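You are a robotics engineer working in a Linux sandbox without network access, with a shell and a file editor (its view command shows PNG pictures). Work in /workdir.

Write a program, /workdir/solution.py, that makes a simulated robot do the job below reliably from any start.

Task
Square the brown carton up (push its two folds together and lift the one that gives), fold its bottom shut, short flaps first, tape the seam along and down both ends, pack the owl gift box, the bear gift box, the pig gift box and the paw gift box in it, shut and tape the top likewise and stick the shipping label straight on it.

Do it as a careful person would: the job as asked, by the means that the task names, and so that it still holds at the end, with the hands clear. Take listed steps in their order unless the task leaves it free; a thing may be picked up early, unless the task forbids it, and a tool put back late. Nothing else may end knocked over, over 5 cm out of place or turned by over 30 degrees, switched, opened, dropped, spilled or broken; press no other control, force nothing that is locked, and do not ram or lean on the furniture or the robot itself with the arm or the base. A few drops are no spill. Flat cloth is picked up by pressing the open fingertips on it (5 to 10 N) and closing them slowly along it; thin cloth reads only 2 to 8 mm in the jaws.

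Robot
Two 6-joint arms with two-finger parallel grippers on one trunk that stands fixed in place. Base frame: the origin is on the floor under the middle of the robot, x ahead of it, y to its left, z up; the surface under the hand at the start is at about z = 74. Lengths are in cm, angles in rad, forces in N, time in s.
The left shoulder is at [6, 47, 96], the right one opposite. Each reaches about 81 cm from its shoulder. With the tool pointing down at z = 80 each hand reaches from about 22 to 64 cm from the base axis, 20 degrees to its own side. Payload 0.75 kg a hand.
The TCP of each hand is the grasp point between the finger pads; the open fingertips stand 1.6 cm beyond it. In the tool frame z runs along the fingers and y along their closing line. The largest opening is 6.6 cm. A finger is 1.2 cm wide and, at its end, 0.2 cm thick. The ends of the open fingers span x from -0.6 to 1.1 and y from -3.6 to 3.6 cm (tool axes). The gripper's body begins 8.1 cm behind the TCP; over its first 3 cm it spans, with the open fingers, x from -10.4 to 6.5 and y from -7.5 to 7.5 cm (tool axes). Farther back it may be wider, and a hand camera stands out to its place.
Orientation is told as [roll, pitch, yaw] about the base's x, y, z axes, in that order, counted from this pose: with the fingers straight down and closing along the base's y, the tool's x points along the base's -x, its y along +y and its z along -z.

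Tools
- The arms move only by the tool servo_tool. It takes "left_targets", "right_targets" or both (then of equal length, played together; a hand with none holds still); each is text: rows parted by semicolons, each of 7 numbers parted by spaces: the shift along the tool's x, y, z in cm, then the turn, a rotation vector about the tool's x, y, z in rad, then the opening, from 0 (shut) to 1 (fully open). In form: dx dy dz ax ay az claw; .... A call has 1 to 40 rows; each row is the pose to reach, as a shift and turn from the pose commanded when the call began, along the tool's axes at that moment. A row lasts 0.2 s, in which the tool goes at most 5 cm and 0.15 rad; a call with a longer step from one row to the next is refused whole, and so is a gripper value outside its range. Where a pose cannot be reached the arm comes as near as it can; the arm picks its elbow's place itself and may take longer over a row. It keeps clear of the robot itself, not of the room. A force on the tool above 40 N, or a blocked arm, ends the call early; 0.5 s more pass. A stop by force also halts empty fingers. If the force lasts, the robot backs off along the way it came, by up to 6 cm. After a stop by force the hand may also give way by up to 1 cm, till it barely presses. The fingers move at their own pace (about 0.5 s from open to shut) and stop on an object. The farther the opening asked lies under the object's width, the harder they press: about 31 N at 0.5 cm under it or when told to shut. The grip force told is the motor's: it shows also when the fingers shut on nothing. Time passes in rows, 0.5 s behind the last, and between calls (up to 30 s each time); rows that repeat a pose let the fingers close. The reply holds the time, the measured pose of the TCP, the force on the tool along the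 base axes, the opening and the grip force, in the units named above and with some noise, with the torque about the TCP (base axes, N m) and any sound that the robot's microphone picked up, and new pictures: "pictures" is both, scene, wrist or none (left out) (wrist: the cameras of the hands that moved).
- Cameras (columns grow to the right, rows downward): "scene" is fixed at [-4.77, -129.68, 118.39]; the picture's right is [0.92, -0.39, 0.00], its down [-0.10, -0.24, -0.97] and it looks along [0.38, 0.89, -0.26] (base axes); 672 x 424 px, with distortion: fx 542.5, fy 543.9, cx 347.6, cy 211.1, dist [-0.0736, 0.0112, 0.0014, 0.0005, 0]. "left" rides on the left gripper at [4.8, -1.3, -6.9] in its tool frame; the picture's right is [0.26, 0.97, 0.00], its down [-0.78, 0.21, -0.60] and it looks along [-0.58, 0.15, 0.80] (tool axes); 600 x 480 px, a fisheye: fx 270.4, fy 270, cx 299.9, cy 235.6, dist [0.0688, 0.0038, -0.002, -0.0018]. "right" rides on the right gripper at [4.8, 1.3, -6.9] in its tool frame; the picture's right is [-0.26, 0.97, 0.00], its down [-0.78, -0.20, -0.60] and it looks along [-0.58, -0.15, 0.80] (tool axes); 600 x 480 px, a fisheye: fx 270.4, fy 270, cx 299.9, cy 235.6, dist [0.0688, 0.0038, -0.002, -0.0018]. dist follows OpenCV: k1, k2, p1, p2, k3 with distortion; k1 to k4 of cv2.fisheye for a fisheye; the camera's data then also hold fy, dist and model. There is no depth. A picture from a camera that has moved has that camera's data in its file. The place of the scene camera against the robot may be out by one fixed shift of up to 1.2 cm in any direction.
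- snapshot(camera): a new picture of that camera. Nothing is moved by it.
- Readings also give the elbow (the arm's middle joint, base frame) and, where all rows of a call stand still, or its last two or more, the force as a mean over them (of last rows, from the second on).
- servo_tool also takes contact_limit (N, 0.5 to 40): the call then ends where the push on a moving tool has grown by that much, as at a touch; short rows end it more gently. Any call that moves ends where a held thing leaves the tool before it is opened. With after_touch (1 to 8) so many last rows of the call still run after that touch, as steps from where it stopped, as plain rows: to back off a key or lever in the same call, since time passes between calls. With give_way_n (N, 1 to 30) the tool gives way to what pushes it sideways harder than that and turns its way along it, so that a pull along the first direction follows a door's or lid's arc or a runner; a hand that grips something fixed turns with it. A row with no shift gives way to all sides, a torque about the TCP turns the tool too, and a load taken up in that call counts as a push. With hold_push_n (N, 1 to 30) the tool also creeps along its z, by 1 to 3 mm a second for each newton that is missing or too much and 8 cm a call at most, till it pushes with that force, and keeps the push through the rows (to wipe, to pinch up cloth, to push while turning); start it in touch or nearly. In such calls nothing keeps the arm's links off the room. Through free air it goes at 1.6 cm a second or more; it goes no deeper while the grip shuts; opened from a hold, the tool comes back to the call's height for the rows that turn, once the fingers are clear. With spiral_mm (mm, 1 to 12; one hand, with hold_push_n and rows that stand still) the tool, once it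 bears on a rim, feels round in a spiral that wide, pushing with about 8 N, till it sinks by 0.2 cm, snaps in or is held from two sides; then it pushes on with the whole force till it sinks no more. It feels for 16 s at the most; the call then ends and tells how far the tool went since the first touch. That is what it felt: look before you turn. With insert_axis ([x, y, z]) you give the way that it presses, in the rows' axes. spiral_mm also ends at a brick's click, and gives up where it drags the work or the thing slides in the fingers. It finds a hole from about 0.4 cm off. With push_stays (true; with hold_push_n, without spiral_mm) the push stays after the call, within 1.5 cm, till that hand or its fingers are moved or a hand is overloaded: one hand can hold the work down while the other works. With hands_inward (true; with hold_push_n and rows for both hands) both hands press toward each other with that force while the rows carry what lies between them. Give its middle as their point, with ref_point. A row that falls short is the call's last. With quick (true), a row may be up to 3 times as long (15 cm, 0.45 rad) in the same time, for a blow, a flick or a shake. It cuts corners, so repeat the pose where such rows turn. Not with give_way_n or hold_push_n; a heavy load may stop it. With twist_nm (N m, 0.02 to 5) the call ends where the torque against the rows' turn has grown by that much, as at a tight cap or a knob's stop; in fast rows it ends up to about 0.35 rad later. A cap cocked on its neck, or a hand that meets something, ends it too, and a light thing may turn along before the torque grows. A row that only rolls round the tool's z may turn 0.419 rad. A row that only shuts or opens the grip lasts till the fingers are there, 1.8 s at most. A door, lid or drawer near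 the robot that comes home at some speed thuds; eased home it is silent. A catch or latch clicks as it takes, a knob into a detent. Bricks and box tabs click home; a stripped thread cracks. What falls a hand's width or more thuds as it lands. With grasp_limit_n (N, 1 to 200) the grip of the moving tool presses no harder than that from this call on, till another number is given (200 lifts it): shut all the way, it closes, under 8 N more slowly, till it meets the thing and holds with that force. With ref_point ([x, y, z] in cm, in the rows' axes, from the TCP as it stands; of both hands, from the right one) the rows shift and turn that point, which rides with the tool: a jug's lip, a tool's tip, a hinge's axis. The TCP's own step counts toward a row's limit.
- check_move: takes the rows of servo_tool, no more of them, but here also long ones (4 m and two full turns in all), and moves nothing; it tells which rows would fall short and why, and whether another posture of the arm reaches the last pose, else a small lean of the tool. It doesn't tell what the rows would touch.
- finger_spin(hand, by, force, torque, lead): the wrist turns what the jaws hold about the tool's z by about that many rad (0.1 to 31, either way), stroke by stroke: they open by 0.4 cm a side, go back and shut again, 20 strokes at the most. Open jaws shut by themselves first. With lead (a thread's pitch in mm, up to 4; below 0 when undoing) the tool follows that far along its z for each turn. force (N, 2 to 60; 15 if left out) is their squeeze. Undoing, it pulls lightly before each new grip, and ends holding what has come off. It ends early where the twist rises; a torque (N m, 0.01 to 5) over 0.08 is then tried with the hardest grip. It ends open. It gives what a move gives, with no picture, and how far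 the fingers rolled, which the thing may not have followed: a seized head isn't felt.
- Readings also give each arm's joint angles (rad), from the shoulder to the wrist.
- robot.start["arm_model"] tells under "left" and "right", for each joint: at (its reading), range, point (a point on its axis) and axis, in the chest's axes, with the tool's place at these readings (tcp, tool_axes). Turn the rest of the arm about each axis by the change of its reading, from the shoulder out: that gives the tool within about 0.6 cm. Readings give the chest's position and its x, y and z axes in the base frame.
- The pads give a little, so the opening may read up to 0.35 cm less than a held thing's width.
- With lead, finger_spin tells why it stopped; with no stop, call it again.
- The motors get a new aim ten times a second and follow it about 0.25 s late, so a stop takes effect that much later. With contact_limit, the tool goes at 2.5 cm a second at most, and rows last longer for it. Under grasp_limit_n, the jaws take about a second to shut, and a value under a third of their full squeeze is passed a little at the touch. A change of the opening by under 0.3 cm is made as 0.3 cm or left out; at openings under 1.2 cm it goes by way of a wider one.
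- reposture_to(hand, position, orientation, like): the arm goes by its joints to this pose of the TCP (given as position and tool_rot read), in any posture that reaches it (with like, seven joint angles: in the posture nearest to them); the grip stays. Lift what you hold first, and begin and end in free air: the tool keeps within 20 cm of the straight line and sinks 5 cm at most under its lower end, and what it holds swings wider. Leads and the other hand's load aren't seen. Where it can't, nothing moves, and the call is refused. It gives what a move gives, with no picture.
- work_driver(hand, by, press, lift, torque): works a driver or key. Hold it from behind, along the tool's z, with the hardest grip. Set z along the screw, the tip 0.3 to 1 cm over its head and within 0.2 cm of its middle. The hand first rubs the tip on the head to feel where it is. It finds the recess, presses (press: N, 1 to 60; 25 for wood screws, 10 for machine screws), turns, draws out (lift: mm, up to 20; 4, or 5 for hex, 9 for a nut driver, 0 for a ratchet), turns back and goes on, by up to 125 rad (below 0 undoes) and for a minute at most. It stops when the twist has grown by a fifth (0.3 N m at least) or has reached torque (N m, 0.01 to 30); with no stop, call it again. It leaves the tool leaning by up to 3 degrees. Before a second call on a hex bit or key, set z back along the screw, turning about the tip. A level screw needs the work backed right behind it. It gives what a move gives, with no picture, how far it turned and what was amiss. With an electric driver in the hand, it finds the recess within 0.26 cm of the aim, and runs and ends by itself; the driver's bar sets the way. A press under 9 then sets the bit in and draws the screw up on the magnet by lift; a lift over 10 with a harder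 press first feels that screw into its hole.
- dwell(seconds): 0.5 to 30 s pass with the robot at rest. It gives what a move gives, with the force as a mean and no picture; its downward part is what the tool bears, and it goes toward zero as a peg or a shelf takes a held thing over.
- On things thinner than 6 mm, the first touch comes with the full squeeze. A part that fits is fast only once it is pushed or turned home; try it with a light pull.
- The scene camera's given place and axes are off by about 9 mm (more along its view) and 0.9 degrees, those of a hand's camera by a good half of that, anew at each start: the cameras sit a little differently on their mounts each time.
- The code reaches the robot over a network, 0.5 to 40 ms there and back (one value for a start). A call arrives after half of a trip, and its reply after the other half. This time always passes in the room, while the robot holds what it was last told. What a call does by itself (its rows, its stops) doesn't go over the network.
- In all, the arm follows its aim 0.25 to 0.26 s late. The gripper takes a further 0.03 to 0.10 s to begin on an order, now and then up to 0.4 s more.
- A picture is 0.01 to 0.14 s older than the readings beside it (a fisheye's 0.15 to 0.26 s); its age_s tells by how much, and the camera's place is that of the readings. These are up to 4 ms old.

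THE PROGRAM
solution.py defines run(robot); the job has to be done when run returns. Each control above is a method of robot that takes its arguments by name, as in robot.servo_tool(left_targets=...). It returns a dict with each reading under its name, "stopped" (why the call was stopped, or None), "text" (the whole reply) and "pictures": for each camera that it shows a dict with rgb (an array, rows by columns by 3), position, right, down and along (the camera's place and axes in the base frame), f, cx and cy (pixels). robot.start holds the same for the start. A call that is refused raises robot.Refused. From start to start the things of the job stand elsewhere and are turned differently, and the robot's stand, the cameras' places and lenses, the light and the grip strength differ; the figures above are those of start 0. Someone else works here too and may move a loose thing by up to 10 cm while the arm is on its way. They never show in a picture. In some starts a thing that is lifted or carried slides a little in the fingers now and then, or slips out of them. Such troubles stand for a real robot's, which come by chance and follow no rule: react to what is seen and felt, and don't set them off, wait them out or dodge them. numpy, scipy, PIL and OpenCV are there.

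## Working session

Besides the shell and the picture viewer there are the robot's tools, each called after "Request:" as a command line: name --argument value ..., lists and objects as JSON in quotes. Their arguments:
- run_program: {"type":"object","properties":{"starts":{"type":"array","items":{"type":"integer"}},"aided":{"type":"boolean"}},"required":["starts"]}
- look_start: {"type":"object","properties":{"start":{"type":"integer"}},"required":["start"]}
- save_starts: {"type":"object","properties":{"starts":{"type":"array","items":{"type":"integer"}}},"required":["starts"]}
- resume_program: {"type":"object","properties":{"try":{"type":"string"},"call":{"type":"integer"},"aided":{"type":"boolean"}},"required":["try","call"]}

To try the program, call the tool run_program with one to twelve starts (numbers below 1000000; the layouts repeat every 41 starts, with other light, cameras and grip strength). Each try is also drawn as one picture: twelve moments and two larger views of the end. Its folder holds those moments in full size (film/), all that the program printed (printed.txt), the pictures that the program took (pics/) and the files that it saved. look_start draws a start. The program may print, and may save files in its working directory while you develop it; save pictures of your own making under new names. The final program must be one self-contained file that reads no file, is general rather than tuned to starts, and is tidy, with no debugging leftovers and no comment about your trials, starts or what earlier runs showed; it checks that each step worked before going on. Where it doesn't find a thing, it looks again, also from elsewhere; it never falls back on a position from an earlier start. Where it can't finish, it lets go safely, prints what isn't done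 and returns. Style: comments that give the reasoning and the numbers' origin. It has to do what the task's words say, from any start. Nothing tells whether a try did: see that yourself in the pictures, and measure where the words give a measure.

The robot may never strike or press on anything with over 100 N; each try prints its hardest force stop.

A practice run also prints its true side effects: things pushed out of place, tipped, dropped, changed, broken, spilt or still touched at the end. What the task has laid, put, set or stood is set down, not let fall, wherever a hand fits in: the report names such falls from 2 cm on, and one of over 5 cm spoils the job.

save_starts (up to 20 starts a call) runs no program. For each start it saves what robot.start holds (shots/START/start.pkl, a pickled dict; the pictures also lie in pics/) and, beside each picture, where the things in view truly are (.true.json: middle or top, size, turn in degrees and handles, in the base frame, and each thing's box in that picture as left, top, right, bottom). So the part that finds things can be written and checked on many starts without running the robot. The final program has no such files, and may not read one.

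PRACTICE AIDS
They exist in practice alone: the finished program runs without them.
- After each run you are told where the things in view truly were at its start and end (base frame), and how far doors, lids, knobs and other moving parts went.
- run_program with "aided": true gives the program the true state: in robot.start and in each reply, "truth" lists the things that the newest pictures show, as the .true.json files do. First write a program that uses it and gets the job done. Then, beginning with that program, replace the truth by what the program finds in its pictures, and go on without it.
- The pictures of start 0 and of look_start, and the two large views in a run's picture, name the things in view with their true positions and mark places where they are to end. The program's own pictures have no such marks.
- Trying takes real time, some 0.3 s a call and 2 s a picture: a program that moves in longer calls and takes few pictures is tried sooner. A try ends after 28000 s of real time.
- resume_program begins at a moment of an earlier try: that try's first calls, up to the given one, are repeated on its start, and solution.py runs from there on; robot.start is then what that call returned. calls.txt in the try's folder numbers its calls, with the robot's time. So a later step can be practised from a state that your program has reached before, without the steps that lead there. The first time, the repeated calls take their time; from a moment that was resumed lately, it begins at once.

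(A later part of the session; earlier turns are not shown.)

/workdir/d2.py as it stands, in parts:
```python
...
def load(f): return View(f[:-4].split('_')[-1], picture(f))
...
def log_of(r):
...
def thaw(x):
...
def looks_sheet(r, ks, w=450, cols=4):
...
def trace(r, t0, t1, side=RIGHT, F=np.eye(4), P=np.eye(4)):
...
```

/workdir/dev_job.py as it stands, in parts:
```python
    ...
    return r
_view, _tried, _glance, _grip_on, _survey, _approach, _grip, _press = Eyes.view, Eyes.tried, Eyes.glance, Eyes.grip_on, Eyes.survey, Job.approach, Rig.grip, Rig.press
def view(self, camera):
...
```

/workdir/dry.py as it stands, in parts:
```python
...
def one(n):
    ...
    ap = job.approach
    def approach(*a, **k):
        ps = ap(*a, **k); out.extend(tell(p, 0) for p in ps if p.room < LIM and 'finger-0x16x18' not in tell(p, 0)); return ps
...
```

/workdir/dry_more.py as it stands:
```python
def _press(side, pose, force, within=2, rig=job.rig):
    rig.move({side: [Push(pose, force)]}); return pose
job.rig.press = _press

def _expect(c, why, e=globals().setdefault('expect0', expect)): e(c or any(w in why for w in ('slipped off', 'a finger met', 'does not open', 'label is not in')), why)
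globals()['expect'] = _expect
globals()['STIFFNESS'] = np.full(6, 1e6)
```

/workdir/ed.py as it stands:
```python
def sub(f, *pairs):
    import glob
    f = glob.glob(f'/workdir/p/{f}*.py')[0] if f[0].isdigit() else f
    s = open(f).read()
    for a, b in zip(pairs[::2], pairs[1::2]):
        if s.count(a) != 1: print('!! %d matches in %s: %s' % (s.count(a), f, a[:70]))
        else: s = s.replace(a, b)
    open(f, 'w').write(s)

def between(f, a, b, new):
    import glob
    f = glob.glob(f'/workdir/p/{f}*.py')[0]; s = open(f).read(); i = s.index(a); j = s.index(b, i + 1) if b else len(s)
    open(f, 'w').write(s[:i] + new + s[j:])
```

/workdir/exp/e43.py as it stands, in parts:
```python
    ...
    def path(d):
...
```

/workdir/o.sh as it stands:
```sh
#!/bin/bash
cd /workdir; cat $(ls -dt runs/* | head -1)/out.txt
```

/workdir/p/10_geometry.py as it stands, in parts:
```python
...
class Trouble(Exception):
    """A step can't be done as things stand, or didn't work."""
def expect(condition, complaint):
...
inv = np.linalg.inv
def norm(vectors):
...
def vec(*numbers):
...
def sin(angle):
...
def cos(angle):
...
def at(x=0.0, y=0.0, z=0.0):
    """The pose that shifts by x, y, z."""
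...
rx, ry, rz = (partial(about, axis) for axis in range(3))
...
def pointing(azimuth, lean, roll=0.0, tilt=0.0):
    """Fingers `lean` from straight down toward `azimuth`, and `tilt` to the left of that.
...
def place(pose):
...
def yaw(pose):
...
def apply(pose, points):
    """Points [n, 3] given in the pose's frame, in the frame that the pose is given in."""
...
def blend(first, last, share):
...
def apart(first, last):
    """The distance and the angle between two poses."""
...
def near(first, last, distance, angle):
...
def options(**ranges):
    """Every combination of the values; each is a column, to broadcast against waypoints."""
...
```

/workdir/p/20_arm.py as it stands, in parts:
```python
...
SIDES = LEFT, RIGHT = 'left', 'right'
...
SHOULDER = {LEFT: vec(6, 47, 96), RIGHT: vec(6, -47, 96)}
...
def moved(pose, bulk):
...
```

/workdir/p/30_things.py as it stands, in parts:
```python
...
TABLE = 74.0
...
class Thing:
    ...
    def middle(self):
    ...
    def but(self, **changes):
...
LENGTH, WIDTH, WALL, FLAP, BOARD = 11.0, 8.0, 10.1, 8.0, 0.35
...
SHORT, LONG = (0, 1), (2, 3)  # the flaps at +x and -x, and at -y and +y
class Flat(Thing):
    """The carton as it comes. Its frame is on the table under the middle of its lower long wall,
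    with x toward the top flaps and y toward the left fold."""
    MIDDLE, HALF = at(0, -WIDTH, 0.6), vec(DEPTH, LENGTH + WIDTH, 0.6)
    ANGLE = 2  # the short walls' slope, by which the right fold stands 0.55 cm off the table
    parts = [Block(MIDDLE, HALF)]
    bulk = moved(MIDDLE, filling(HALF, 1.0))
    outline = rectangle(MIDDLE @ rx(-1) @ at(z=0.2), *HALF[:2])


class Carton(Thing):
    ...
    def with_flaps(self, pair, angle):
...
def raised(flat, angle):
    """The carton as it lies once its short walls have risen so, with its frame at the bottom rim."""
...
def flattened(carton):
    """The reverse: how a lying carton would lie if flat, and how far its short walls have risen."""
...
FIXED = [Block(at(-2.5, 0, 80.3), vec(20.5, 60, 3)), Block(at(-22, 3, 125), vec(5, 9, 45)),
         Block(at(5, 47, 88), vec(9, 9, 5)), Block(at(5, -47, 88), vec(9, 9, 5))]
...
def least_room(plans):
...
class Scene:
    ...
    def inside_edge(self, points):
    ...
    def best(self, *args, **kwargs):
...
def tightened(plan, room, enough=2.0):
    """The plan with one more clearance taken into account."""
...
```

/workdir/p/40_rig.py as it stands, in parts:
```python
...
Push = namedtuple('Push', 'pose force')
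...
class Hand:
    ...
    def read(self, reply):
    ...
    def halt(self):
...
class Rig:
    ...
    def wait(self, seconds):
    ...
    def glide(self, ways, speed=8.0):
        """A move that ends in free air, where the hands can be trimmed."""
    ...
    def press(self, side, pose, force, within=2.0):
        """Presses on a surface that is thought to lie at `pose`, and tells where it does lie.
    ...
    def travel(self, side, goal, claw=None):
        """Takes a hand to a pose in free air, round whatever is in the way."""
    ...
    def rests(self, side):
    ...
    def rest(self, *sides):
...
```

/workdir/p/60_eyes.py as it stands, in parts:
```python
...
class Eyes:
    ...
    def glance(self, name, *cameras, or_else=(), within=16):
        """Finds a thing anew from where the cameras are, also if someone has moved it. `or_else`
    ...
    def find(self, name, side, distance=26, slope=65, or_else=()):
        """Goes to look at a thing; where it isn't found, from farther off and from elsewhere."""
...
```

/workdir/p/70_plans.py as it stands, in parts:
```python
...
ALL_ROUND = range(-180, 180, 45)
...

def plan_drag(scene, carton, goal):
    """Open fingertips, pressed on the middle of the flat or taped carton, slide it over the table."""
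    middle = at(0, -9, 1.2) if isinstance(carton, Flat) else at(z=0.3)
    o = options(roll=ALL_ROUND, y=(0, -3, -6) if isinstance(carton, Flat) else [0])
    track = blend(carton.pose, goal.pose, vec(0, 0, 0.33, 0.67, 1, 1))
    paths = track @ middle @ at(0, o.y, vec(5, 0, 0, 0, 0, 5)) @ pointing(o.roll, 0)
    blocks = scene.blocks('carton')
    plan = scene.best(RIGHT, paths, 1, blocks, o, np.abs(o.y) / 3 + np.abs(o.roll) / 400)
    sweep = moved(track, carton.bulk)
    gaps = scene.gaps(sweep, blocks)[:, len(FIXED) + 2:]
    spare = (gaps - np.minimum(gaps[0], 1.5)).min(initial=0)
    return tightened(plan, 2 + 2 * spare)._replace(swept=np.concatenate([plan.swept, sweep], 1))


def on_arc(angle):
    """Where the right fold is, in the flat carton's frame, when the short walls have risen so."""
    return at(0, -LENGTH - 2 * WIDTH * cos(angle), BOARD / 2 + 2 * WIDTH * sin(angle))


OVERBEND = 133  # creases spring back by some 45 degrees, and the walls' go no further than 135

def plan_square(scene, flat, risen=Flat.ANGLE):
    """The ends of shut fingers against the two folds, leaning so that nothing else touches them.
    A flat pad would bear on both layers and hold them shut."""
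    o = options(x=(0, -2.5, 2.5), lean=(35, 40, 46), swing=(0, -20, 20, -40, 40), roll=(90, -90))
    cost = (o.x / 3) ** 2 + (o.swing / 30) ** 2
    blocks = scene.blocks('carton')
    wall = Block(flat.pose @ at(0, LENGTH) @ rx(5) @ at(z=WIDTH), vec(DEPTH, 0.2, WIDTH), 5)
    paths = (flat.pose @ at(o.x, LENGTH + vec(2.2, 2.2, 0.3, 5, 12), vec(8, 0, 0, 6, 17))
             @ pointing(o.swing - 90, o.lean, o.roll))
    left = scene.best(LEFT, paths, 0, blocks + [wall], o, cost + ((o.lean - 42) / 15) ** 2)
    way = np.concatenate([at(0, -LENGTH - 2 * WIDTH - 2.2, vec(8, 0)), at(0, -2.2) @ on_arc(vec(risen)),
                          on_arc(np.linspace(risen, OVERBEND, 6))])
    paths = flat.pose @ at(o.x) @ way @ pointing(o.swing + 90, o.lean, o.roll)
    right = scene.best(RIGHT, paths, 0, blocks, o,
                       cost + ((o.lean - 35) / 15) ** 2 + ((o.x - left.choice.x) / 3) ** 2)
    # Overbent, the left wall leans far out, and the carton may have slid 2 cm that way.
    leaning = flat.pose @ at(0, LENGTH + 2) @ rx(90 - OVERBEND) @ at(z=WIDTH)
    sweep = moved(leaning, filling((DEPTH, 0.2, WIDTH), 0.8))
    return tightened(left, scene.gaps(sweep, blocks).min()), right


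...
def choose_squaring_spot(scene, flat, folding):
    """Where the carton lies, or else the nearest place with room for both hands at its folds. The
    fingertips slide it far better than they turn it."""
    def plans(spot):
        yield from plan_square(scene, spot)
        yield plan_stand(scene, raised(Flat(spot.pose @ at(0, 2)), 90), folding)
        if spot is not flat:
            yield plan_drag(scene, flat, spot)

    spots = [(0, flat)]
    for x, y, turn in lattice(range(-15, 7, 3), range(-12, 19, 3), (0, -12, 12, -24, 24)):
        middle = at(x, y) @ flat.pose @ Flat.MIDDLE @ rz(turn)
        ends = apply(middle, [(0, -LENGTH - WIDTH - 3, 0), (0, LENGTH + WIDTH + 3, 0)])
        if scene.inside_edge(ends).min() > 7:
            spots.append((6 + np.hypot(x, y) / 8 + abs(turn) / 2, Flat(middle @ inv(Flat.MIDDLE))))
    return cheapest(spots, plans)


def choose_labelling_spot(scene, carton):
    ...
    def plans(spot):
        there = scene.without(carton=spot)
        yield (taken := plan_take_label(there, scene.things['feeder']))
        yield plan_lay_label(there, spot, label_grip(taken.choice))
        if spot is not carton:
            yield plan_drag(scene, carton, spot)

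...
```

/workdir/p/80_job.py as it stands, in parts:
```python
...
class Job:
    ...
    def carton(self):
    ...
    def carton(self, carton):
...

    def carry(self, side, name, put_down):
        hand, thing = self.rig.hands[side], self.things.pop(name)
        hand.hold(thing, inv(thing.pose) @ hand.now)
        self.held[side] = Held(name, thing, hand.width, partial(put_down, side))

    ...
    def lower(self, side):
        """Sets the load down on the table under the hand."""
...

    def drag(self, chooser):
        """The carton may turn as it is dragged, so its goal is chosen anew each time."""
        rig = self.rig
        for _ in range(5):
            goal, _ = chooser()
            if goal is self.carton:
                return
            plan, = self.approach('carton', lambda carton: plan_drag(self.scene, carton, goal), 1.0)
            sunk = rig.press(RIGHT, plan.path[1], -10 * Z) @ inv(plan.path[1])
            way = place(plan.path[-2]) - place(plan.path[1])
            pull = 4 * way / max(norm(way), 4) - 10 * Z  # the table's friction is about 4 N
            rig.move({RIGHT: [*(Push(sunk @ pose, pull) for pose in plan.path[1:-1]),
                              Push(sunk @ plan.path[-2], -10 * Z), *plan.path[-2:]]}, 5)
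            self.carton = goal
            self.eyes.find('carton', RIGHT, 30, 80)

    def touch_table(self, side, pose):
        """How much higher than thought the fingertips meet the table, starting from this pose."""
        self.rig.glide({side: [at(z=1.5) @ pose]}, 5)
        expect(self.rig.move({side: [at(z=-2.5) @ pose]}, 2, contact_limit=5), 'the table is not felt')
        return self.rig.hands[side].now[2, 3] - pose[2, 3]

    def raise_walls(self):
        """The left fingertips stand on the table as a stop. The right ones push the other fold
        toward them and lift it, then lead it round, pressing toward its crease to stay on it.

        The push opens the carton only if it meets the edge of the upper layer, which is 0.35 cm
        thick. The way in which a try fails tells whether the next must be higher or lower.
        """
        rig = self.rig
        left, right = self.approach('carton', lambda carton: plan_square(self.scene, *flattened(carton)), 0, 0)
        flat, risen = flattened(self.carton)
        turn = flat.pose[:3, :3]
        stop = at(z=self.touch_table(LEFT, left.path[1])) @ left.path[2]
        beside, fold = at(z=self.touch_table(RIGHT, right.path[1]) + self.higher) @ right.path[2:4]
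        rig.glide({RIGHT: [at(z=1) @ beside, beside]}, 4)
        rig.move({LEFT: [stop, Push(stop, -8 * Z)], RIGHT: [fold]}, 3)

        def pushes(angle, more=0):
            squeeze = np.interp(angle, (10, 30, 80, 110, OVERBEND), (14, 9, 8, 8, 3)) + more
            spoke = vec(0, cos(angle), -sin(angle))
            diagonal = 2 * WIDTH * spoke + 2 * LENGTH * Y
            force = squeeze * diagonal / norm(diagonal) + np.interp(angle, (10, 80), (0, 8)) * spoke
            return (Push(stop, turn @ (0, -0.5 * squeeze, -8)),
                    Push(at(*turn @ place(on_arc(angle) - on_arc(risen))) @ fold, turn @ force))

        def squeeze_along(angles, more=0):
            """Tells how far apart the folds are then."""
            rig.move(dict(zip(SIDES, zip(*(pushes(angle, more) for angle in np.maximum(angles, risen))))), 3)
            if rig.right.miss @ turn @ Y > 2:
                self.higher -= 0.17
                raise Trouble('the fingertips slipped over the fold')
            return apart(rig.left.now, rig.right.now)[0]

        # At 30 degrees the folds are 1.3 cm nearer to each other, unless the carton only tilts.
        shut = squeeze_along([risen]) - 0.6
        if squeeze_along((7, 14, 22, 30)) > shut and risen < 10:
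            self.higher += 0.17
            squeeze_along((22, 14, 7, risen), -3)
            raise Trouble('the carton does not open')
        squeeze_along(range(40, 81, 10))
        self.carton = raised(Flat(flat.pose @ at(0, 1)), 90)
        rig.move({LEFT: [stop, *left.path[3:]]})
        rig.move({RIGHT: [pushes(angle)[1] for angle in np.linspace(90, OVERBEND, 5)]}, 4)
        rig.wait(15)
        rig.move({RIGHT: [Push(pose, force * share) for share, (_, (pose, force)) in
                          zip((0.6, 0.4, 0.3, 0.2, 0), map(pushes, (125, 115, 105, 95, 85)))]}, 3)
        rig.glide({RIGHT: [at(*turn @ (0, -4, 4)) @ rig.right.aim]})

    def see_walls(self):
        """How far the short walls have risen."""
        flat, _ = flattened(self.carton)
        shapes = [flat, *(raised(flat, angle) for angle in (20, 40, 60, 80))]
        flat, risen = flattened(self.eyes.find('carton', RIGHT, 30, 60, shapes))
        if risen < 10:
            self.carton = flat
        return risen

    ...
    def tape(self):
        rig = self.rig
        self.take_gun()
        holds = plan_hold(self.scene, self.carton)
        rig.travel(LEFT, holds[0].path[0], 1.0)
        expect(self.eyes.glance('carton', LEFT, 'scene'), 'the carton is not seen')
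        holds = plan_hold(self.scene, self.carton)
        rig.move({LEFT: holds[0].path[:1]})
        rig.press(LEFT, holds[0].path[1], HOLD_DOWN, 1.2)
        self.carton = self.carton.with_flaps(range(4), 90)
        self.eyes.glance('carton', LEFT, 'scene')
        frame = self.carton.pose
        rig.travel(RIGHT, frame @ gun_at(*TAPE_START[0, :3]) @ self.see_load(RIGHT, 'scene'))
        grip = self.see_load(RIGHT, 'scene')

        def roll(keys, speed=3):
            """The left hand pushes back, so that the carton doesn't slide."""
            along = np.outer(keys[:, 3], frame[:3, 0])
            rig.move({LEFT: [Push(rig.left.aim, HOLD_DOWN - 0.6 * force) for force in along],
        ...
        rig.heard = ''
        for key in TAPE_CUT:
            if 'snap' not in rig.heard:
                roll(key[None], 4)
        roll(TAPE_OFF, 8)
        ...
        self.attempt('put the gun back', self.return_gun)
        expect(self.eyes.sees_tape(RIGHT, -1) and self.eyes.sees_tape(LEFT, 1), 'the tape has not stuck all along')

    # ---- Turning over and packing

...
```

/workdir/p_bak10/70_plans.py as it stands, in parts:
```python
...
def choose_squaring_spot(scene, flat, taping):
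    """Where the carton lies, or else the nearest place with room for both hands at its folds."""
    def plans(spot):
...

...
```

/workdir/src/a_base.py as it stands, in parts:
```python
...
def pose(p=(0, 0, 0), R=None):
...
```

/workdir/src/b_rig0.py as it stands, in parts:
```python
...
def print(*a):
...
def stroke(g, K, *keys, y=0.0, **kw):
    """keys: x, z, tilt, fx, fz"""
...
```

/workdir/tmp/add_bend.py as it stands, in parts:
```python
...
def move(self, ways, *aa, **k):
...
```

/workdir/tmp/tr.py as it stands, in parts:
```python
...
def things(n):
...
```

View /workdir/tmp/a.png

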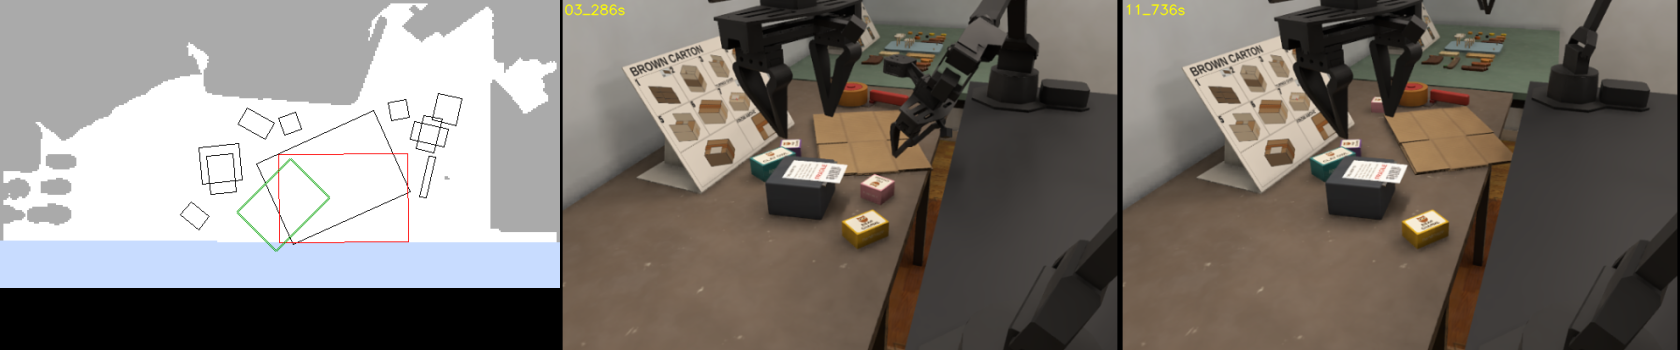

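```bash
cd /workdir && export OMP_NUM_THREADS=1 OPENBLAS_NUM_THREADS=1 && cat > tmp/e.py <<'E'
from ed import *
between('70', 'def plan_drag(', 'def on_arc(', '''def plan_stroke(scene, carton, goal):
    """Fingertips that are pressed on the carton's middle slide it over the table. Pressed on the
    flat carton's left part, they turn it about the other end of the wall that it lies on."""
    turns = apart(carton.pose, goal)[1] > 1
    if isinstance(carton, Flat):
        handle, claw = at(0, 5, 0.9) if turns else at(0, -WIDTH, 1.2), 0
    else:
        handle, claw = at(z=0.3), 1  # on either side of the tape
    o = options(roll=ALL_ROUND, lean=(0, 15))
    track = blend(carton.pose, goal, vec(0, 0, 0.33, 0.67, 1, 1))
    paths = track @ handle @ at(z=vec(5, 0, 0, 0, 0, 5)) @ pointing(0, o.lean, o.roll)
    blocks = scene.blocks('carton')
    plan = scene.best(RIGHT, paths, claw, blocks, o, o.lean / 15 + np.abs(o.roll) / 400)
    sweep = moved(track, carton.bulk)
    gaps = scene.gaps(sweep, blocks)[:, len(FIXED) + 2:]
    spare = (gaps - np.minimum(gaps[0], 1.5)).min(initial=0)
    return tightened(plan, 2 + 2 * spare)._replace(swept=np.concatenate([plan.swept, sweep], 1))


def plan_drag(scene, carton, goal):
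    """A stroke that turns the carton and one that slides it, as needed and in the better order."""
    turn = Flat.PIVOT @ rz(yaw(goal.pose) - yaw(carton.pose)) @ inv(Flat.PIVOT)
    return min(([plan_stroke(scene, carton.but(pose=first), last)
                 for first, last in ((carton.pose, between), (between, goal.pose)) if not near(first, last, 0.1, 1)]
                for between in (carton.pose @ turn, goal.pose @ inv(turn))),
               key=lambda plans: sum(plan.cost for plan in plans))


''')
sub('70', '''    """Where the carton lies, or else the nearest place with room for both hands at its folds. The
    fingertips slide it far better than they turn it."""''', '''    """Where the carton lies, or else the nearest place with room for both hands at its folds."""''',
'''            yield plan_drag(scene, flat, spot)''', '''            yield from plan_drag(scene, flat, spot)''',
'''            yield plan_drag(scene, carton, spot)''', '''            yield from plan_drag(scene, carton, spot)''',
'''        middle = at(x, y) @ flat.pose @ Flat.MIDDLE @ rz(turn)
        ends = apply(middle, [(0, -LENGTH - WIDTH - 3, 0), (0, LENGTH + WIDTH + 3, 0)])
        if scene.inside_edge(ends).min() > 7:
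            spots.append((6 + np.hypot(x, y) / 8 + abs(turn) / 2, Flat(middle @ inv(Flat.MIDDLE))))
''', '''        pose = at(x, y) @ flat.pose @ Flat.PIVOT @ rz(turn) @ inv(Flat.PIVOT)
        ends = apply(pose @ Flat.MIDDLE, [(0, -LENGTH - WIDTH - 3, 0), (0, LENGTH + WIDTH + 3, 0)])
        if scene.inside_edge(ends).min() > 7:
            spots.append((6 + np.hypot(x, y) / 8 + abs(turn) / 6, Flat(pose)))
''',
'''    right = scene.best(RIGHT, paths, 0, blocks, o,
                       cost + ((o.lean - 35) / 15) ** 2 + ((o.x - left.choice.x) / 3) ** 2)
''', '''    cost += ((o.lean - 35) / 15) ** 2 + ((o.x - left.choice.x) / 3) ** 2 + max(14 - hardest_squeeze(flat), 0) ** 2
    right = scene.best(RIGHT, paths, 0, blocks, o, cost)
''',
'''def plan_square(''', '''def hardest_squeeze(flat):
    """The right arm stops as blocked once a push bends its first joint by about 7 degrees."""
    lever = abs(apply(inv(flat.pose), [SHOULDER[RIGHT]])[0, 0])
    return min(625 / lever, 15)


def plan_square(''')
sub('30', '''    ANGLE = 2  #''', '''    PIVOT = at(0, -LENGTH)
    ANGLE = 2  #''')
sub('80', '''        """The carton may turn as it is dragged, so its goal is chosen anew each time."""
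        rig = self.rig
        for _ in range(5):''', '''        """The carton doesn't follow exactly, so its goal is chosen anew after each stroke."""
        rig = self.rig
        for _ in range(6):''',
'''lambda carton: plan_drag(self.scene, carton, goal), 1.0)''', '''partial(stroke, goal), float(isinstance(goal, Carton)))''',
'''        rig = self.rig
        for _ in range(6):
            goal, _ = chooser()
            if goal is self.carton:
                return
            plan, = self.approach('carton', partial(stroke, goal), float(isinstance(goal, Carton)))
''', '''        rig = self.rig
        for _ in range(6):
            start, (goal, _) = self.carton, chooser()
            if near(start.pose, goal.pose, 0.1, 1):
                return
            plan = plan_drag(self.scene, start, goal)[0]
            plans = self.reach('carton', [plan], float(isinstance(start, Carton)))
            if not plans:
                continue
            plan, = plans
''')
between('80', '    def approach(', '    def carry(', '''    def reach(self, name, plans, *claws, alone=True):
        """Takes the hands to the starts of their plans and looks again from there, since a thing
        may be moved while they are on their way. Returns the plans, put right by that look, or
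        none if it was."""
        expect(least_room(plans) > -1.5, f'there is no room for the hands at the {name}')
        before, sides = self.things[name].pose, [plan.side for plan in plans]
        self.rig.rest(*(side for side in SIDES if alone and side not in sides))
        for plan, claw in sorted(zip(plans, claws), key=lambda pair: self.rig.rests(pair[0].side)):
            self.rig.travel(plan.side, plan.path[0], claw)
        if not self.eyes.glance(name, *sides, 'scene'):
            self.eyes.find(name, sides[0])
        elif near(before, self.things[name].pose, 1.5, 6):
            return [plan._replace(path=self.things[name].pose @ inv(before) @ plan.path) for plan in plans]
        return []

    def approach(self, name, planner, *claws, alone=True):
        """Plans and reaches until the thing is found where it was planned for."""
        for _ in range(3):
            plans = planner(self.things[name])
            if plans := self.reach(name, [plans] if isinstance(plans, Plan) else plans, *claws, alone=alone):
                return plans
        raise Trouble(f'the {name} is not where it seemed to be')

''')
between('80', '    def drag(', '    def touch_table(', '''    def drag(self, chooser):
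        """The carton doesn't follow exactly, so its goal is chosen anew after each stroke."""
        rig, claw = self.rig, float(isinstance(self.carton, Carton))
        for _ in range(6):
            strokes = plan_drag(self.scene, self.carton, chooser()[0])
            if not strokes:
                return
            for _, path, *_ in self.reach('carton', strokes[:1], claw):
                sunk = rig.press(RIGHT, path[1], -10 * Z) @ inv(path[1])
                way = place(path[-2]) - place(path[1])
                pull = 4 * way / max(norm(way), 4) - 10 * Z  # the table's friction is about 4 N
                rig.move({RIGHT: [*(Push(sunk @ pose, pull) for pose in path[1:-1]),
                                  Push(sunk @ path[-2], -10 * Z), *path[-2:]]}, 5)
                self.carton = self.carton.but(pose=path[-1] @ inv(path[0]) @ self.carton.pose)
                self.eyes.find('carton', RIGHT, 30, 80)

''')
between('80', '    def raise_walls(', '    def see_walls(', '''    def raise_walls(self):
        """The left fingertips stand on the table as a stop. The right ones push the other fold
        toward them and lift it, then lead it round, pressing toward its crease to stay on it.

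        The push opens the carton only if it meets the fold within about 0.15 cm of its middle. The
        way in which a try fails tells whether the next must be higher or lower. A fold that has
        risen already can't be met so exactly, and is caught between half open fingers.
        """
        rig, fork = self.rig, isinstance(self.carton, Carton)
        left, right = self.approach('carton', lambda carton: plan_square(self.scene, *flattened(carton)), 0, 0.45 * fork)
        flat, risen = flattened(self.carton)
        turn = flat.pose[:3, :3]
        stop = at(z=self.touch_table(LEFT, left.path[1])) @ left.path[2]
        raised_by = at(*turn @ (0, 1, 0.4)) if fork else at(z=self.touch_table(RIGHT, right.path[1]) + self.higher)
        beside, fold = raised_by @ right.path[2:4]
        for _ in range(2):  # each time trims the hand to the height
            rig.glide({RIGHT: [at(*turn @ (0, -fork, 1)) @ beside, beside, blend(beside, fold, 0.4)]}, 4)
        rig.move({LEFT: [stop, Push(stop, -8 * Z)], RIGHT: [fold]}, 3)

        def spoke(angle):
            return turn @ (0, cos(angle), -sin(angle))

        def pushes(angle, less=0):
            squeeze = np.interp(angle, (10, 30, 80, 110, OVERBEND), (hardest_squeeze(flat), 9, 7, 7, 3)) - less
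            diagonal = WIDTH * spoke(angle) + LENGTH * spoke(0)
            force = squeeze * diagonal / norm(diagonal) + np.interp(angle, (10, 80), (0, 8)) * spoke(angle)
            return (Push(stop, -0.5 * squeeze * spoke(0) - 8 * Z),
                    Push(at(*2 * WIDTH * (spoke(risen) - spoke(angle))) @ fold, force))

        def squeeze_along(angles, less=0, stay=0):
            """Tells how far apart the folds are then."""
            angles = np.maximum(angles, risen)
            rig.move(dict(zip(SIDES, zip(*(pushes(angle, less) for angle in angles)))), 3, stay)
            if rig.right.miss @ spoke(angles[-1]) > 1.8:
                self.higher -= 0.15
                raise Trouble('the fingertips slipped over the fold')
            return apart(rig.left.now, rig.right.now)[0]

        # At 30 degrees the folds are 1.3 cm nearer to each other, unless the carton only tilts.
        shut = squeeze_along((risen, 5), stay=8) - 0.6
        if squeeze_along((14, 22, 30)) > shut and not fork:
            self.higher += 0.15
            squeeze_along((22, 14, 7, risen), 3)
            raise Trouble('the carton does not open')
        squeeze_along(range(40, 81, 10))
        self.carton = raised(Flat(flat.pose @ at(0, 1)), 90)
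        rig.move({LEFT: [stop, *left.path[3:]]})
        rig.move({RIGHT: [pushes(angle)[1] for angle in np.linspace(90, OVERBEND, 5)]}, 4)
        rig.wait(15)
        rig.move({RIGHT: [Push(pose, force * share) for share, (_, (pose, force)) in
                          zip((0.6, 0.4, 0.3, 0.2, 0), map(pushes, (125, 115, 105, 95, 85)))]}, 3)
        rig.glide({RIGHT: [at(*turn @ (0, -4, 4)) @ rig.right.aim]})

''')
E
PYTHONPATH=. python3 tmp/e.py; cat dry.py | cut -c1-200 | head -60;  cat > tmp/add_re.py <<'E'
_restore = restore
def restore(job, S):
    _restore(job, S)
    for h in job.rig.hands.values(): h.read(job.rig.robot.start); h.halt(); h.claw = 0
    job.carton = raised(Flat(at(43,-7,TABLE) @ rz(21)), 35)
E
python3 mk.py from=089.18:3 last=4 add=tmp/add_re.py; grep " 36[0-3]\." runs/089_start18/calls.txt
```

```text
"""dry.py START: the job on an ideal robot with ideal eyes"""
exec(open('/workdir/d2.py').read())
import traceback
def one(n):
    S, sc = start_scene(n); sc.things['gun'] = Gun(at(42, -52, 76.9) @ rz(8)) if n in (21, 24, 33) else sc.things['gun']; out = []
    class Fake:
        Refused = KeyError; start = S; t = 0
        T = {s: Hand(s, S).now @ inv(TIP) for s in SIDES}; c = dict.fromkeys(SIDES, 1.)
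        def reply(s, stopped=None):
            r = dict(stopped=stopped)
            for a in SIDES: r.update({a + '_position': place(s.T[a]), a + '_tool_rot': Rotation.from_matrix((s.T[a] @ DOWN)[:3, :3]).as_euler('xyz'), a + '_width': s.c[a] * 6.6})
            f = sys._getframe()
            while f:
                w = {'take_gift': 5.1, 'pinch': .25, 'take_gun': 2, 'take_label': .04}.get(f.f_code.co_name); f = f.f_back
                if w: s.w = w
            for a in SIDES: r[a + '_width'] = r[a + '_width'] or getattr(s, 'w', 0)
            return r
        def dwell(s, seconds): s.t += seconds; return s.reply()
        def servo_tool(s, **kw):
            for a in SIDES:
                if a + '_targets' not in kw: continue
                rows = np.array([r.split() for r in kw[a + '_targets'].split(';')], float); T0 = s.T[a]
                for r in rows:
                    T = T0 @ from_steps(np.r_[r[:3], np.degrees(r[3:6])]); assert near(T, s.T[a], 5, 8.59), apart(T, s.T[a])
                    dq = np.abs(posture(a, T @ TIP)[0] - posture(a, s.T[a] @ TIP)[0])
                    if dq.max() > 22: out.append(f'jump {a} q{dq.argmax() + 1} {dq.max():.0f}')
                    s.T[a], s.c[a] = T, r[6]
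                    if 'contact_limit' in kw and (T @ TIP)[2, 3] < TABLE: return s.reply('as much as was asked')
            s.t += .2 * len(rows) + .5; return s.reply()
    robot = Fake(); job = Job(robot)
    def survey(): job.things.update(sc.things); job.scene.edge, job.scene.bare = sc.edge, sc.bare
    job.eyes.survey = survey; job.eyes.glance = lambda *a, **k: True; job.eyes.grip_on = lambda side, *c, **k: job.rig.hands[side].load.grip; job.eyes.sees_paint = lambda *a: False; job.eyes.sees_tape
    exec(open('/workdir/dry_more.py').read(), globals(), locals())
    ap = job.approach
    def approach(*a, **k):
        ps = ap(*a, **k); out.extend(tell(p, 0) for p in ps if p.room < LIM and 'finger-0x16x18' not in tell(p, 0)); return ps
    job.approach = approach; t = time.time()
    for k, (title, step) in enumerate(job.steps()):
        pickle.dump(dict(things={k: freeze(v) for k, v in job.things.items()}, map=(job.scene.edge, job.scene.bare), job={a: freeze(getattr(job, a)) for a in ('folding', 'taping', 'packing', 'packer',
        if k > UPTO: break
        try: step()
        except Trouble as e: out.append(f'TROUBLE {k} {e} < ' + ' '.join(f.name for f in traceback.extract_tb(e.__traceback__)[1:-1])); break
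        except Exception: out.append(traceback.format_exc()[-500:]); break
    return f'{n}{job.packer[0]}{"F" * (job.folding is not job.taping)} cpu{time.time() - t:.0f}: ' + ', '.join(dict.fromkeys(out))
UPTO = int(sys.argv[3]) if len(sys.argv) > 3 else 99
LIM = float(sys.argv[2]) if len(sys.argv) > 2 else 0
from multiprocessing import Pool
for o in Pool(2).imap(one, eval(sys.argv[1])): print(o, flush=True)
resume 089_start18 call 157
202 361.5 s servo_tool
```

Request:
resume_program --try "089_start18" --call 202 --aided true

```text
start 18: the program ran to its end; ended at 492 s after 41 calls; force stops 0; side effects: none; picture: runs/093_start18/film.png
truly, at the start (base frame, cm): brown carton middle [46.5, -13.0, 74.2], turned -90.0 degrees; owl gift box middle [49.5, 10.6, 76.1], turned 104.0 degrees; brown carton inside top [42.0, -13.0, 82.3], turned -90.0 degrees; bear gift box middle [48.0, 21.0, 75.6], turned -149.0 degrees; pig gift box middle [36.9, 7.4, 75.7], turned -16.0 degrees; paw gift box middle [38.5, 27.8, 75.4], turned -40.0 degrees; shipping label middle [58.5, 11.5, 81.5], turned -90.0 degrees; brown carton left bottom flap middle [37.8, -10.0, 74.8], turned to 0.0 degrees (shut 90.0, open 0.0); brown carton front bottom flap middle [37.4, -13.0, 74.2], turned to 0.0 degrees (shut 90.0, open 0.0); brown carton left wall middle [46.5, -10.0, 74.8], turned to 2.0 degrees (shut 90.0, open 0.0); brown carton back bottom flap middle [37.4, -29.0, 75.1], turned to 0.0 degrees (shut 90.0, open 0.0); label feeder middle [61.1, 11.5, 77.7], turned -90.0 degrees; brown carton right bottom flap middle [37.7, -32.0, 74.5], turned to -0.0 degrees (shut 90.0, open 0.0); brown carton back wall middle [46.5, -29.0, 75.1], turned to 178.0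 degrees (shut 90.0, open 0.0); brown carton left top flap middle [55.2, -10.0, 74.8], turned to 0.0 degrees (shut 90.0, open 0.0); brown carton front top flap middle [55.6, -13.0, 74.2], turned to 0.0 degrees (shut 90.0, open 0.0)
truly, at the end (base frame, cm): brown carton middle [41.4, -2.2, 87.1], turned 142.0 degrees; owl gift box middle [47.8, 40.5, 76.1], turned 120.0 degrees; paw gift box middle [42.2, 32.3, 75.4], turned -40.0 degrees; shipping label middle [58.5, 11.5, 81.5], turned -90.0 degrees; brown carton back bottom flap middle [31.3, -15.1, 96.3], turned to 0.2 degrees (shut 90.0, open 0.0); brown carton left bottom flap middle [45.1, -15.5, 95.9], turned to 0.0 degrees (shut 90.0, open 0.0); brown carton back wall middle [31.3, -15.1, 87.1], turned to 90.4 degrees (shut 90.0, open 0.0); brown carton left wall middle [45.1, -15.5, 87.1], turned to 89.6 degrees (shut 90.0, open 0.0); little owl middle [36.5, 51.0, 75.9], turned -90.0 degrees; brown carton back top flap middle [31.3, -15.1, 78.0], turned to -0.2 degrees (shut 90.0, open 0.0); picket fence middle [44.5, 52.5, 75.9], turned -90.0 degrees; brown carton right bottom flap middle [27.5, -1.8, 95.9], turned to -0.0 degrees (shut 90.0, open 0.0); brown carton front bottom flap middle [41.3, -2.2, 96.3], turned to 1.0 degrees (shut 90.0, open 0.0); brown carton left top flap middle [45.1, -15.5, 78.4], turned to 0.0 degrees (shut 90.0, open 0.0); picket fence middle [52.0, 51.0, 75.9], turned -90.0 degrees; brown carton right wall middle [27.5, -1.8, 87.1], turned to 89.6 degrees (shut 90.0, open 0.0)
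truly, parts that move: brown carton left bottom flap turns from 90 (shut) to 0 (open) degrees: 0 at the start, 0 to 0 on the way, 0 at the end; brown carton front bottom flap turns from 90 (shut) to 0 (open) degrees: 0 at the start, 0 to 1 on the way, 1 at the end; brown carton left wall turns from 90 (shut) to 0 (open) degrees: 2 at the start, 2 to 135 on the way, 89.6 at the end; brown carton back bottom flap turns from 90 (shut) to 0 (open) degrees: 0 at the start, -6.3 to 0.2 on the way, 0.2 at the end; brown carton right bottom flap turns from 90 (shut) to 0 (open) degrees: -0 at the start, -0 to -0 on the way, -0 at the end; brown carton back wall turns from 90 (shut) to 0 (open) degrees: 178 at the start, 45 to 178 on the way, 90.4 at the end; brown carton left top flap turns from 90 (shut) to 0 (open) degrees: 0 at the start, 0 to 0 on the way, 0 at the end; brown carton front top flap turns from 90 (shut) to 0 (open) degrees: 0 at the start, 0 to 0.1 on the way, 0.1 at the end
Done.
```

```bash
cd /workdir && export OMP_NUM_THREADS=1 OPENBLAS_NUM_THREADS=1 && ./o.sh | cut -c1-150;  python3 tmp/sq2.py 93.18 | sed 's/  */ /g; s/\[ /[/g; s/l \[[^]]*\]/l/'; sed -i 's/ap = job.approach/ap = job.reach/; s/job.approach = approach/job.reach = approach/' dry.py; sed -i 's/Job\.approach/Job.reach/g' dev_job.py; (python3 dry.py "range(40)" 0 4 > tmp/dry.txt 2>&1 &)
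```

```text
  362 == 3 square the carton up
  367 #0 see carton rs 0.90 err [-0.3  0.1  0.1  0.4] [ 0  0  0 -1 -1] true [ 40.2 -16.1  78.8 -67.8] [-56   0   0   1   0]
  380 #1 see carton lrs 0.85 err [ 0.1 -0.2 -0.1 -0.8] [ 3  0  0 -1  2] true [ 40.2 -16.1  78.8 -67.8] [-56   0   0   1   0]
  432    held [ 37.3  -5.   80.  -70.1] [45  0  0  1  0]
  444 #2 see carton rs 0.90 err [-0.2  0.2 -0.2  0.4] [-2  1  0 -2  0] true [ 38.8 -10.4  82.4 -71.4] [2 0 0 1 0]
  444 == 4 stand it up
  472 #3 see carton rs 0.91 err [-0.  -0.6  0.2  0.6] [ 1  2  1 -1  2] true [ 38.8 -10.4  82.4 -71.4] [2 0 0 1 0]
  477   width 0.28 miss [-0.   0.1  0. ]
  492 real 319 s, 31 calls, 10 pictures
93.18
396 21 36 l [0.1 -0.1 0. ] [0 0 -8] [2 -5 -16] r [0. -23. 9.4] [0. 0.1 -0. ] [0 0 0] [-5 1 2] d 35.6
400 21 36 l [0.1 -0.1 0. ] [0 -4 -8] [1 -9 -12] r [0. -23. 9.4] [-0.2 1.7 0.2] [0 11 -4] [-2 8 -6] d 34.1
401 21 36 l [0.1 -0.1 0. ] [0 -4 -8] [1 -9 -11] r [0. -23. 9.4] [-0.2 1.7 0.3] [0 11 -4] [-3 8 -5] d 34.1
406 21 36 l [0.1 -0.1 0. ] [0 -3 -8] [3 -15 -16] r [0. -13. 15.6] [-0.5 1.5 0. ] [0 7 -12] [-3 4 -10] d 27.6
```

```bash
cd /workdir && export OMP_NUM_THREADS=1 OPENBLAS_NUM_THREADS=1 && cat > tmp/e.py <<'E'
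from ed import *
sub('80', '(0, 1, 0.4)', '(0, 2, 0.5)', 'at(*turn @ (0, -fork, 1)) @ beside', 'at(z=1) @ beside')
E
PYTHONPATH=. python3 tmp/e.py; sed -n '/== 7 /,/== 10 /p' runs/089_start26/out.txt | cut -c1-150; cat > tmp/a.py <<'E'
exec(open('d2.py').read())
r=(89,26); L=log_of(r)
ks=[k for k,l in enumerate(L['looks']) if l['name']=='carton' and 685<l['t']<695 or 915<l['t']<930]; print(ks)
F=thaw(L['looks'][ks[-1]]['after']).pose
for t0,t1 in ((925,936),(978,986),(1075,1090)): trace(r,t0,t1,RIGHT,F); print([rep['right_width'] for rep,h in L['calls'] if t0<rep['t']<t1])
looks_sheet(r,ks,520,3)
E
python3 tmp/a.py | sed 's/  */ /g; s/\[ /[/g'
```

```text
  603 == 7 tape the bottom
  646 #35 grip gun 0.83 [ -0.2   0.   -0.1  -1.3 -16.    0.3] roller err [-0.4 -0.4 -0.5]
  648 STOP stopped in row 4 (right hand): the held thing left the tool; the commanded pose is now the measured one
  648 TROUBLE stopped in row 4 (right hand): the held thing left the tool; the commanded pose is now the measured one < tape:2306 travel:818 glide:775
  669 == 7 tape the bottom
  692 #40 BAD carton ls 0.69 err [-0.3  0.2  0.1 -1.1] [ 0 -3 -3 37 37] true [ 34.  -14.   92.1 134.3] [-2 93 93 53 53]
  692 TROUBLE the carton is not seen < tape:2299
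  706 #41 grip gun 0.78 [ -0.6   0.    0.2  -0.5 -18.2  -0.2] roller err [-0.1 -0.1  0.1]
  712 == 7 tape the bottom
  736 #44 BAD carton ls 0.69 err [-0.3  0.2  0.1 -1.1] [ 0 -3 -3 37 37] true [ 34.  -14.   92.1 134.3] [-2 93 93 53 53]
  736 TROUBLE the carton is not seen < tape:2299
  751 #45 grip gun 0.80 [ -0.2   0.   -0.   -1.1 -16.2   0.6] roller err [-0.2 -0.2  0.1]
  758 == 7 tape the bottom
  782 #48 BAD carton ls 0.71 err [-0.3 -0.5  0.1 -0.7] [ 1 -3 -3 36 37] true [ 34.  -14.   92.1 134.3] [-2 93 93 53 53]
  791 #49 BAD carton ls 0.92 err [-0.4 -0.6  0.1 -0.4] [ 1 -3 -3 -1  0] true [ 34.3 -13.6  92.1 134.3] [-2 93 93 90 90]
  793 #50 grip gun 0.72 [ -0.3   0.    0.    0.3 -18.1   0. ] roller err [-0.5  0.  -0.9]
  801 #51 grip gun 0.98 [ 0.1  0.   0.1 -1.5  2.4 -0.1] roller err [-0.5 -0.5 -0.1]
  846 heard snap
  869 #52 grip gun 0.83 [-0.1 -0.  -0.  -0.2 -0.6 -0.1] roller err [-0.2 -0.3  0.1]
  894 == 8 turn it over
  935 TROUBLE the flap is not in the fingers < turn_over:2349
  946 == 8 turn it over
  949 #56 see carton lrs 0.87 err [-0.3 -0.6  0.1  0.3] [ 2  0 -3  0  0] true [ 32.4 -13.6  92.1 134.1] [-2 89 92 90 90]
  985 TROUBLE the flap is not in the fingers < turn_over:2349
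  996 == 8 turn it over
  999 #58 see carton lrs 0.89 err [-0.2 -0.6  0.1 -0.2] [ 2  0 -3  1  1] true [ 31.3 -11.5  92.1 137. ] [-2 90 92 90 90]
 1035 TROUBLE the flap is not in the fingers < turn_over:2349
 1046 == 8 turn it over
 1050 #60 see carton lrs 0.86 err [-0.2 -0.6  0.1 -0.3] [ 1  0 -2  1  1] true [ 31.2  -9.9  92.1 134. ] [-2 90 92 90 90]
 1107 == 9 open its top
 1201 == 10 pack the owl gift box
[40]
929.6 aim [-9.3 8.4 -14.6] miss [-1.1 0.1 0. ] 2° F [5. 0. 0.] felt [11. 1. 2.] 
931.5 aim [-9.3 8.4 -14.6] miss [-0.9 0.1 0.1] 2° F [5. 0. 0.] felt [10. 1. 3.] 
933.1 aim [-9.3 8.4 -14.6] miss [-0.9 0.1 0.1] 1° F [5. 0. 0.] felt [12. 2. 2.] 
934.6 aim [-9.3 8.4 -14.6] miss [-0.9 0.1 0.1] 2° F [5. 0. 0.] felt [14. 2. 1.] 
[2.97, 2.97, 0.0, 4.0]
979.7 aim [-7.9 9.3 -14.7] miss [-0.9 0. 0.2] 2° F [5. 0. 0.] felt [11. 1. 2.] 
981.7 aim [-7.9 9.3 -14.7] miss [-0.6 0. 0.2] 1° F [5. 0. 0.] felt [9. 2. 1.] 
983.2 aim [-7.9 9.3 -14.7] miss [-0.1 0. 0.3] 0° F [5. 0. 0.] felt [6. -0. 2.] 
984.8 aim [-7.9 9.3 -14.7] miss [-0.1 0.2 0.2] 1° F [5. 0. 0.] felt [6. -3. 3.] 
[3.0, 3.0, 0.0, 3.95]
1075.0 aim [-4.6 7.9 -14.6] miss [0.3 0.2 -0.2] 1° F [0. 0. 0.] felt [0. 1. -0.] 
1083.5 aim [2.1 -9.2 -3.6] miss [7.7 -2.9 14.1] 26° F [0. 0. 0.] felt [1. 4. 2.] 
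1088.0 aim [2.1 -9.2 -3.6] miss [0. 0.1 0.3] 1° F [0. 0. 0.] felt [-1. 2. -4.] 
1089.6 aim [2.1 -9.2 -3.6] miss [-0.2 0.1 0.1] 0° F [0. 0. 0.] felt [1. 1. -4.] 
[0.22, 0.25, 2.94]
```

View /workdir/tmp/a.png

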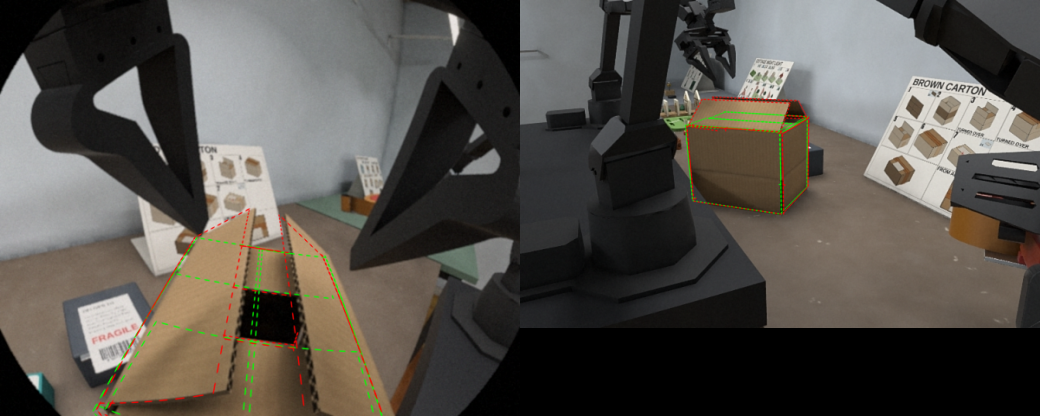

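```bash
cd /workdir && export OMP_NUM_THREADS=1 OPENBLAS_NUM_THREADS=1 && cat > tmp/e.py <<'E'
from ed import *
sub('80', '''        self.carton = self.carton.with_flaps(range(4), 90)
        self.eyes.glance''', '''        self.carton, self.unsure = self.carton.with_flaps(range(4), 90), LONG
        self.eyes.glance''', ''''the tape has not stuck all along')
''', ''''the tape has not stuck all along')
        self.unsure = ()
''')
E
PYTHONPATH=. python3 tmp/e.py; cat > tmp/turn.py <<'E'
exec(open('d2.py').read())
for d in sorted(glob.glob('runs/'+sys.argv[1]+'*')):
    if not os.path.exists(d+'/log.pkl'): continue
    L=pickle.load(open(d+'/log.pkl','rb'))
    if 8 not in L['states']: continue
    t0=L['states'][8]['t']; t1=L['states'].get(9,{'t':1e9})['t']; o=[]; last=None
    ev=[(rep['t'],0,rep,h) for rep,h in L['calls']]+[(s['reply']['t'],1,s,0) for s in L['shots']]
    for t,kind,rep,h in sorted(ev,key=lambda e:e[:2]):
        if not t0<t<t1: continue
        if kind:
            v = tuple(round(rep['T'].get(f'brown carton {n} top flap', {'now': np.nan})['now'], 1) for n in ('left', 'right', 'front', 'back'))
            if v!=last: o.append(str(v))
            last=v
        elif abs(norm(h[RIGHT][2])-5)<.1:
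            u=h[RIGHT][2]/5; o.append('[r%.1f l%.1f w%.1f]'%(place(h[RIGHT][1]-h[RIGHT][0])@u,place(h[LEFT][1]-h[LEFT][0])@u,rep['right_width']))
    print(d[5:],*o)
E
python3 tmp/turn.py 08; cat tmp/dry.txt
```

```text
081_start5 (0.2, 0.8, 1.9, -0.2) [r0.6 l0.1 w3.0] [r0.6 l0.1 w0.3] (28.5, 0.8, 0.7, -2.0)
083_start12 (-0.0, -0.0, 2.0, -0.5) [r0.4 l0.3 w3.0] [r0.4 l0.3 w0.2] (19.6, -0.0, 1.2, 0.6)
089_start2 (0.0, -0.0, 2.1, -0.6) [r0.8 l0.4 w3.0] [r0.9 l0.4 w0.3] (25.0, -0.0, 0.4, -1.9)
089_start22 (0.0, -0.0, 1.9, -0.2) [r0.5 l0.0 w3.0] [r0.6 l0.1 w0.3] (23.7, -0.0, 0.8, -2.4)
089_start26 (-0.0, 0.0, -0.5, 2.0) [r-2.0 l0.3 w3.0] [r-1.3 l1.1 w3.0] [r-1.1 l1.2 w3.0] [r-0.9 l1.2 w3.0] [r-0.9 l1.2 w0.0] [r-0.9 l1.2 w4.0] [r-0.9 l1.2 w4.0] (-0.0, 1.4, 2.9, 1.6) [r-1.7 l1.0 w3.0] [r-1.3 l1.0 w3.0] [r-0.9 l0.6 w3.0] [r-0.6 l0.8 w3.0] [r-0.1 l0.8 w0.0] [r-0.1 l0.7 w4.0] [r-0.1 l0.7 w4.0] (-0.0, -0.0, -1.8, 1.6) (-0.0, -0.0, -1.8, 1.8) (-0.0, -0.0, -1.7, 1.8) [r-1.9 l0.5 w3.0] [r-1.4 l0.5 w3.0] [r-0.8 l0.4 w3.0] [r-0.6 l0.6 w3.0] [r0.2 l0.6 w0.0] [r0.3 l0.5 w4.0] [r0.3 l0.5 w4.0] (-0.0, -0.4, -1.8, 1.0) [r0.2 l0.2 w3.0] [r0.4 l0.3 w0.2] (-0.0, 13.3, -1.7, 0.9)
089_start6 (-0.5, 0.2, 1.4, 0.4) [r0.5 l0.0 w3.0] [r0.6 l0.2 w0.2] (22.8, 0.1, 0.8, -2.1)
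```

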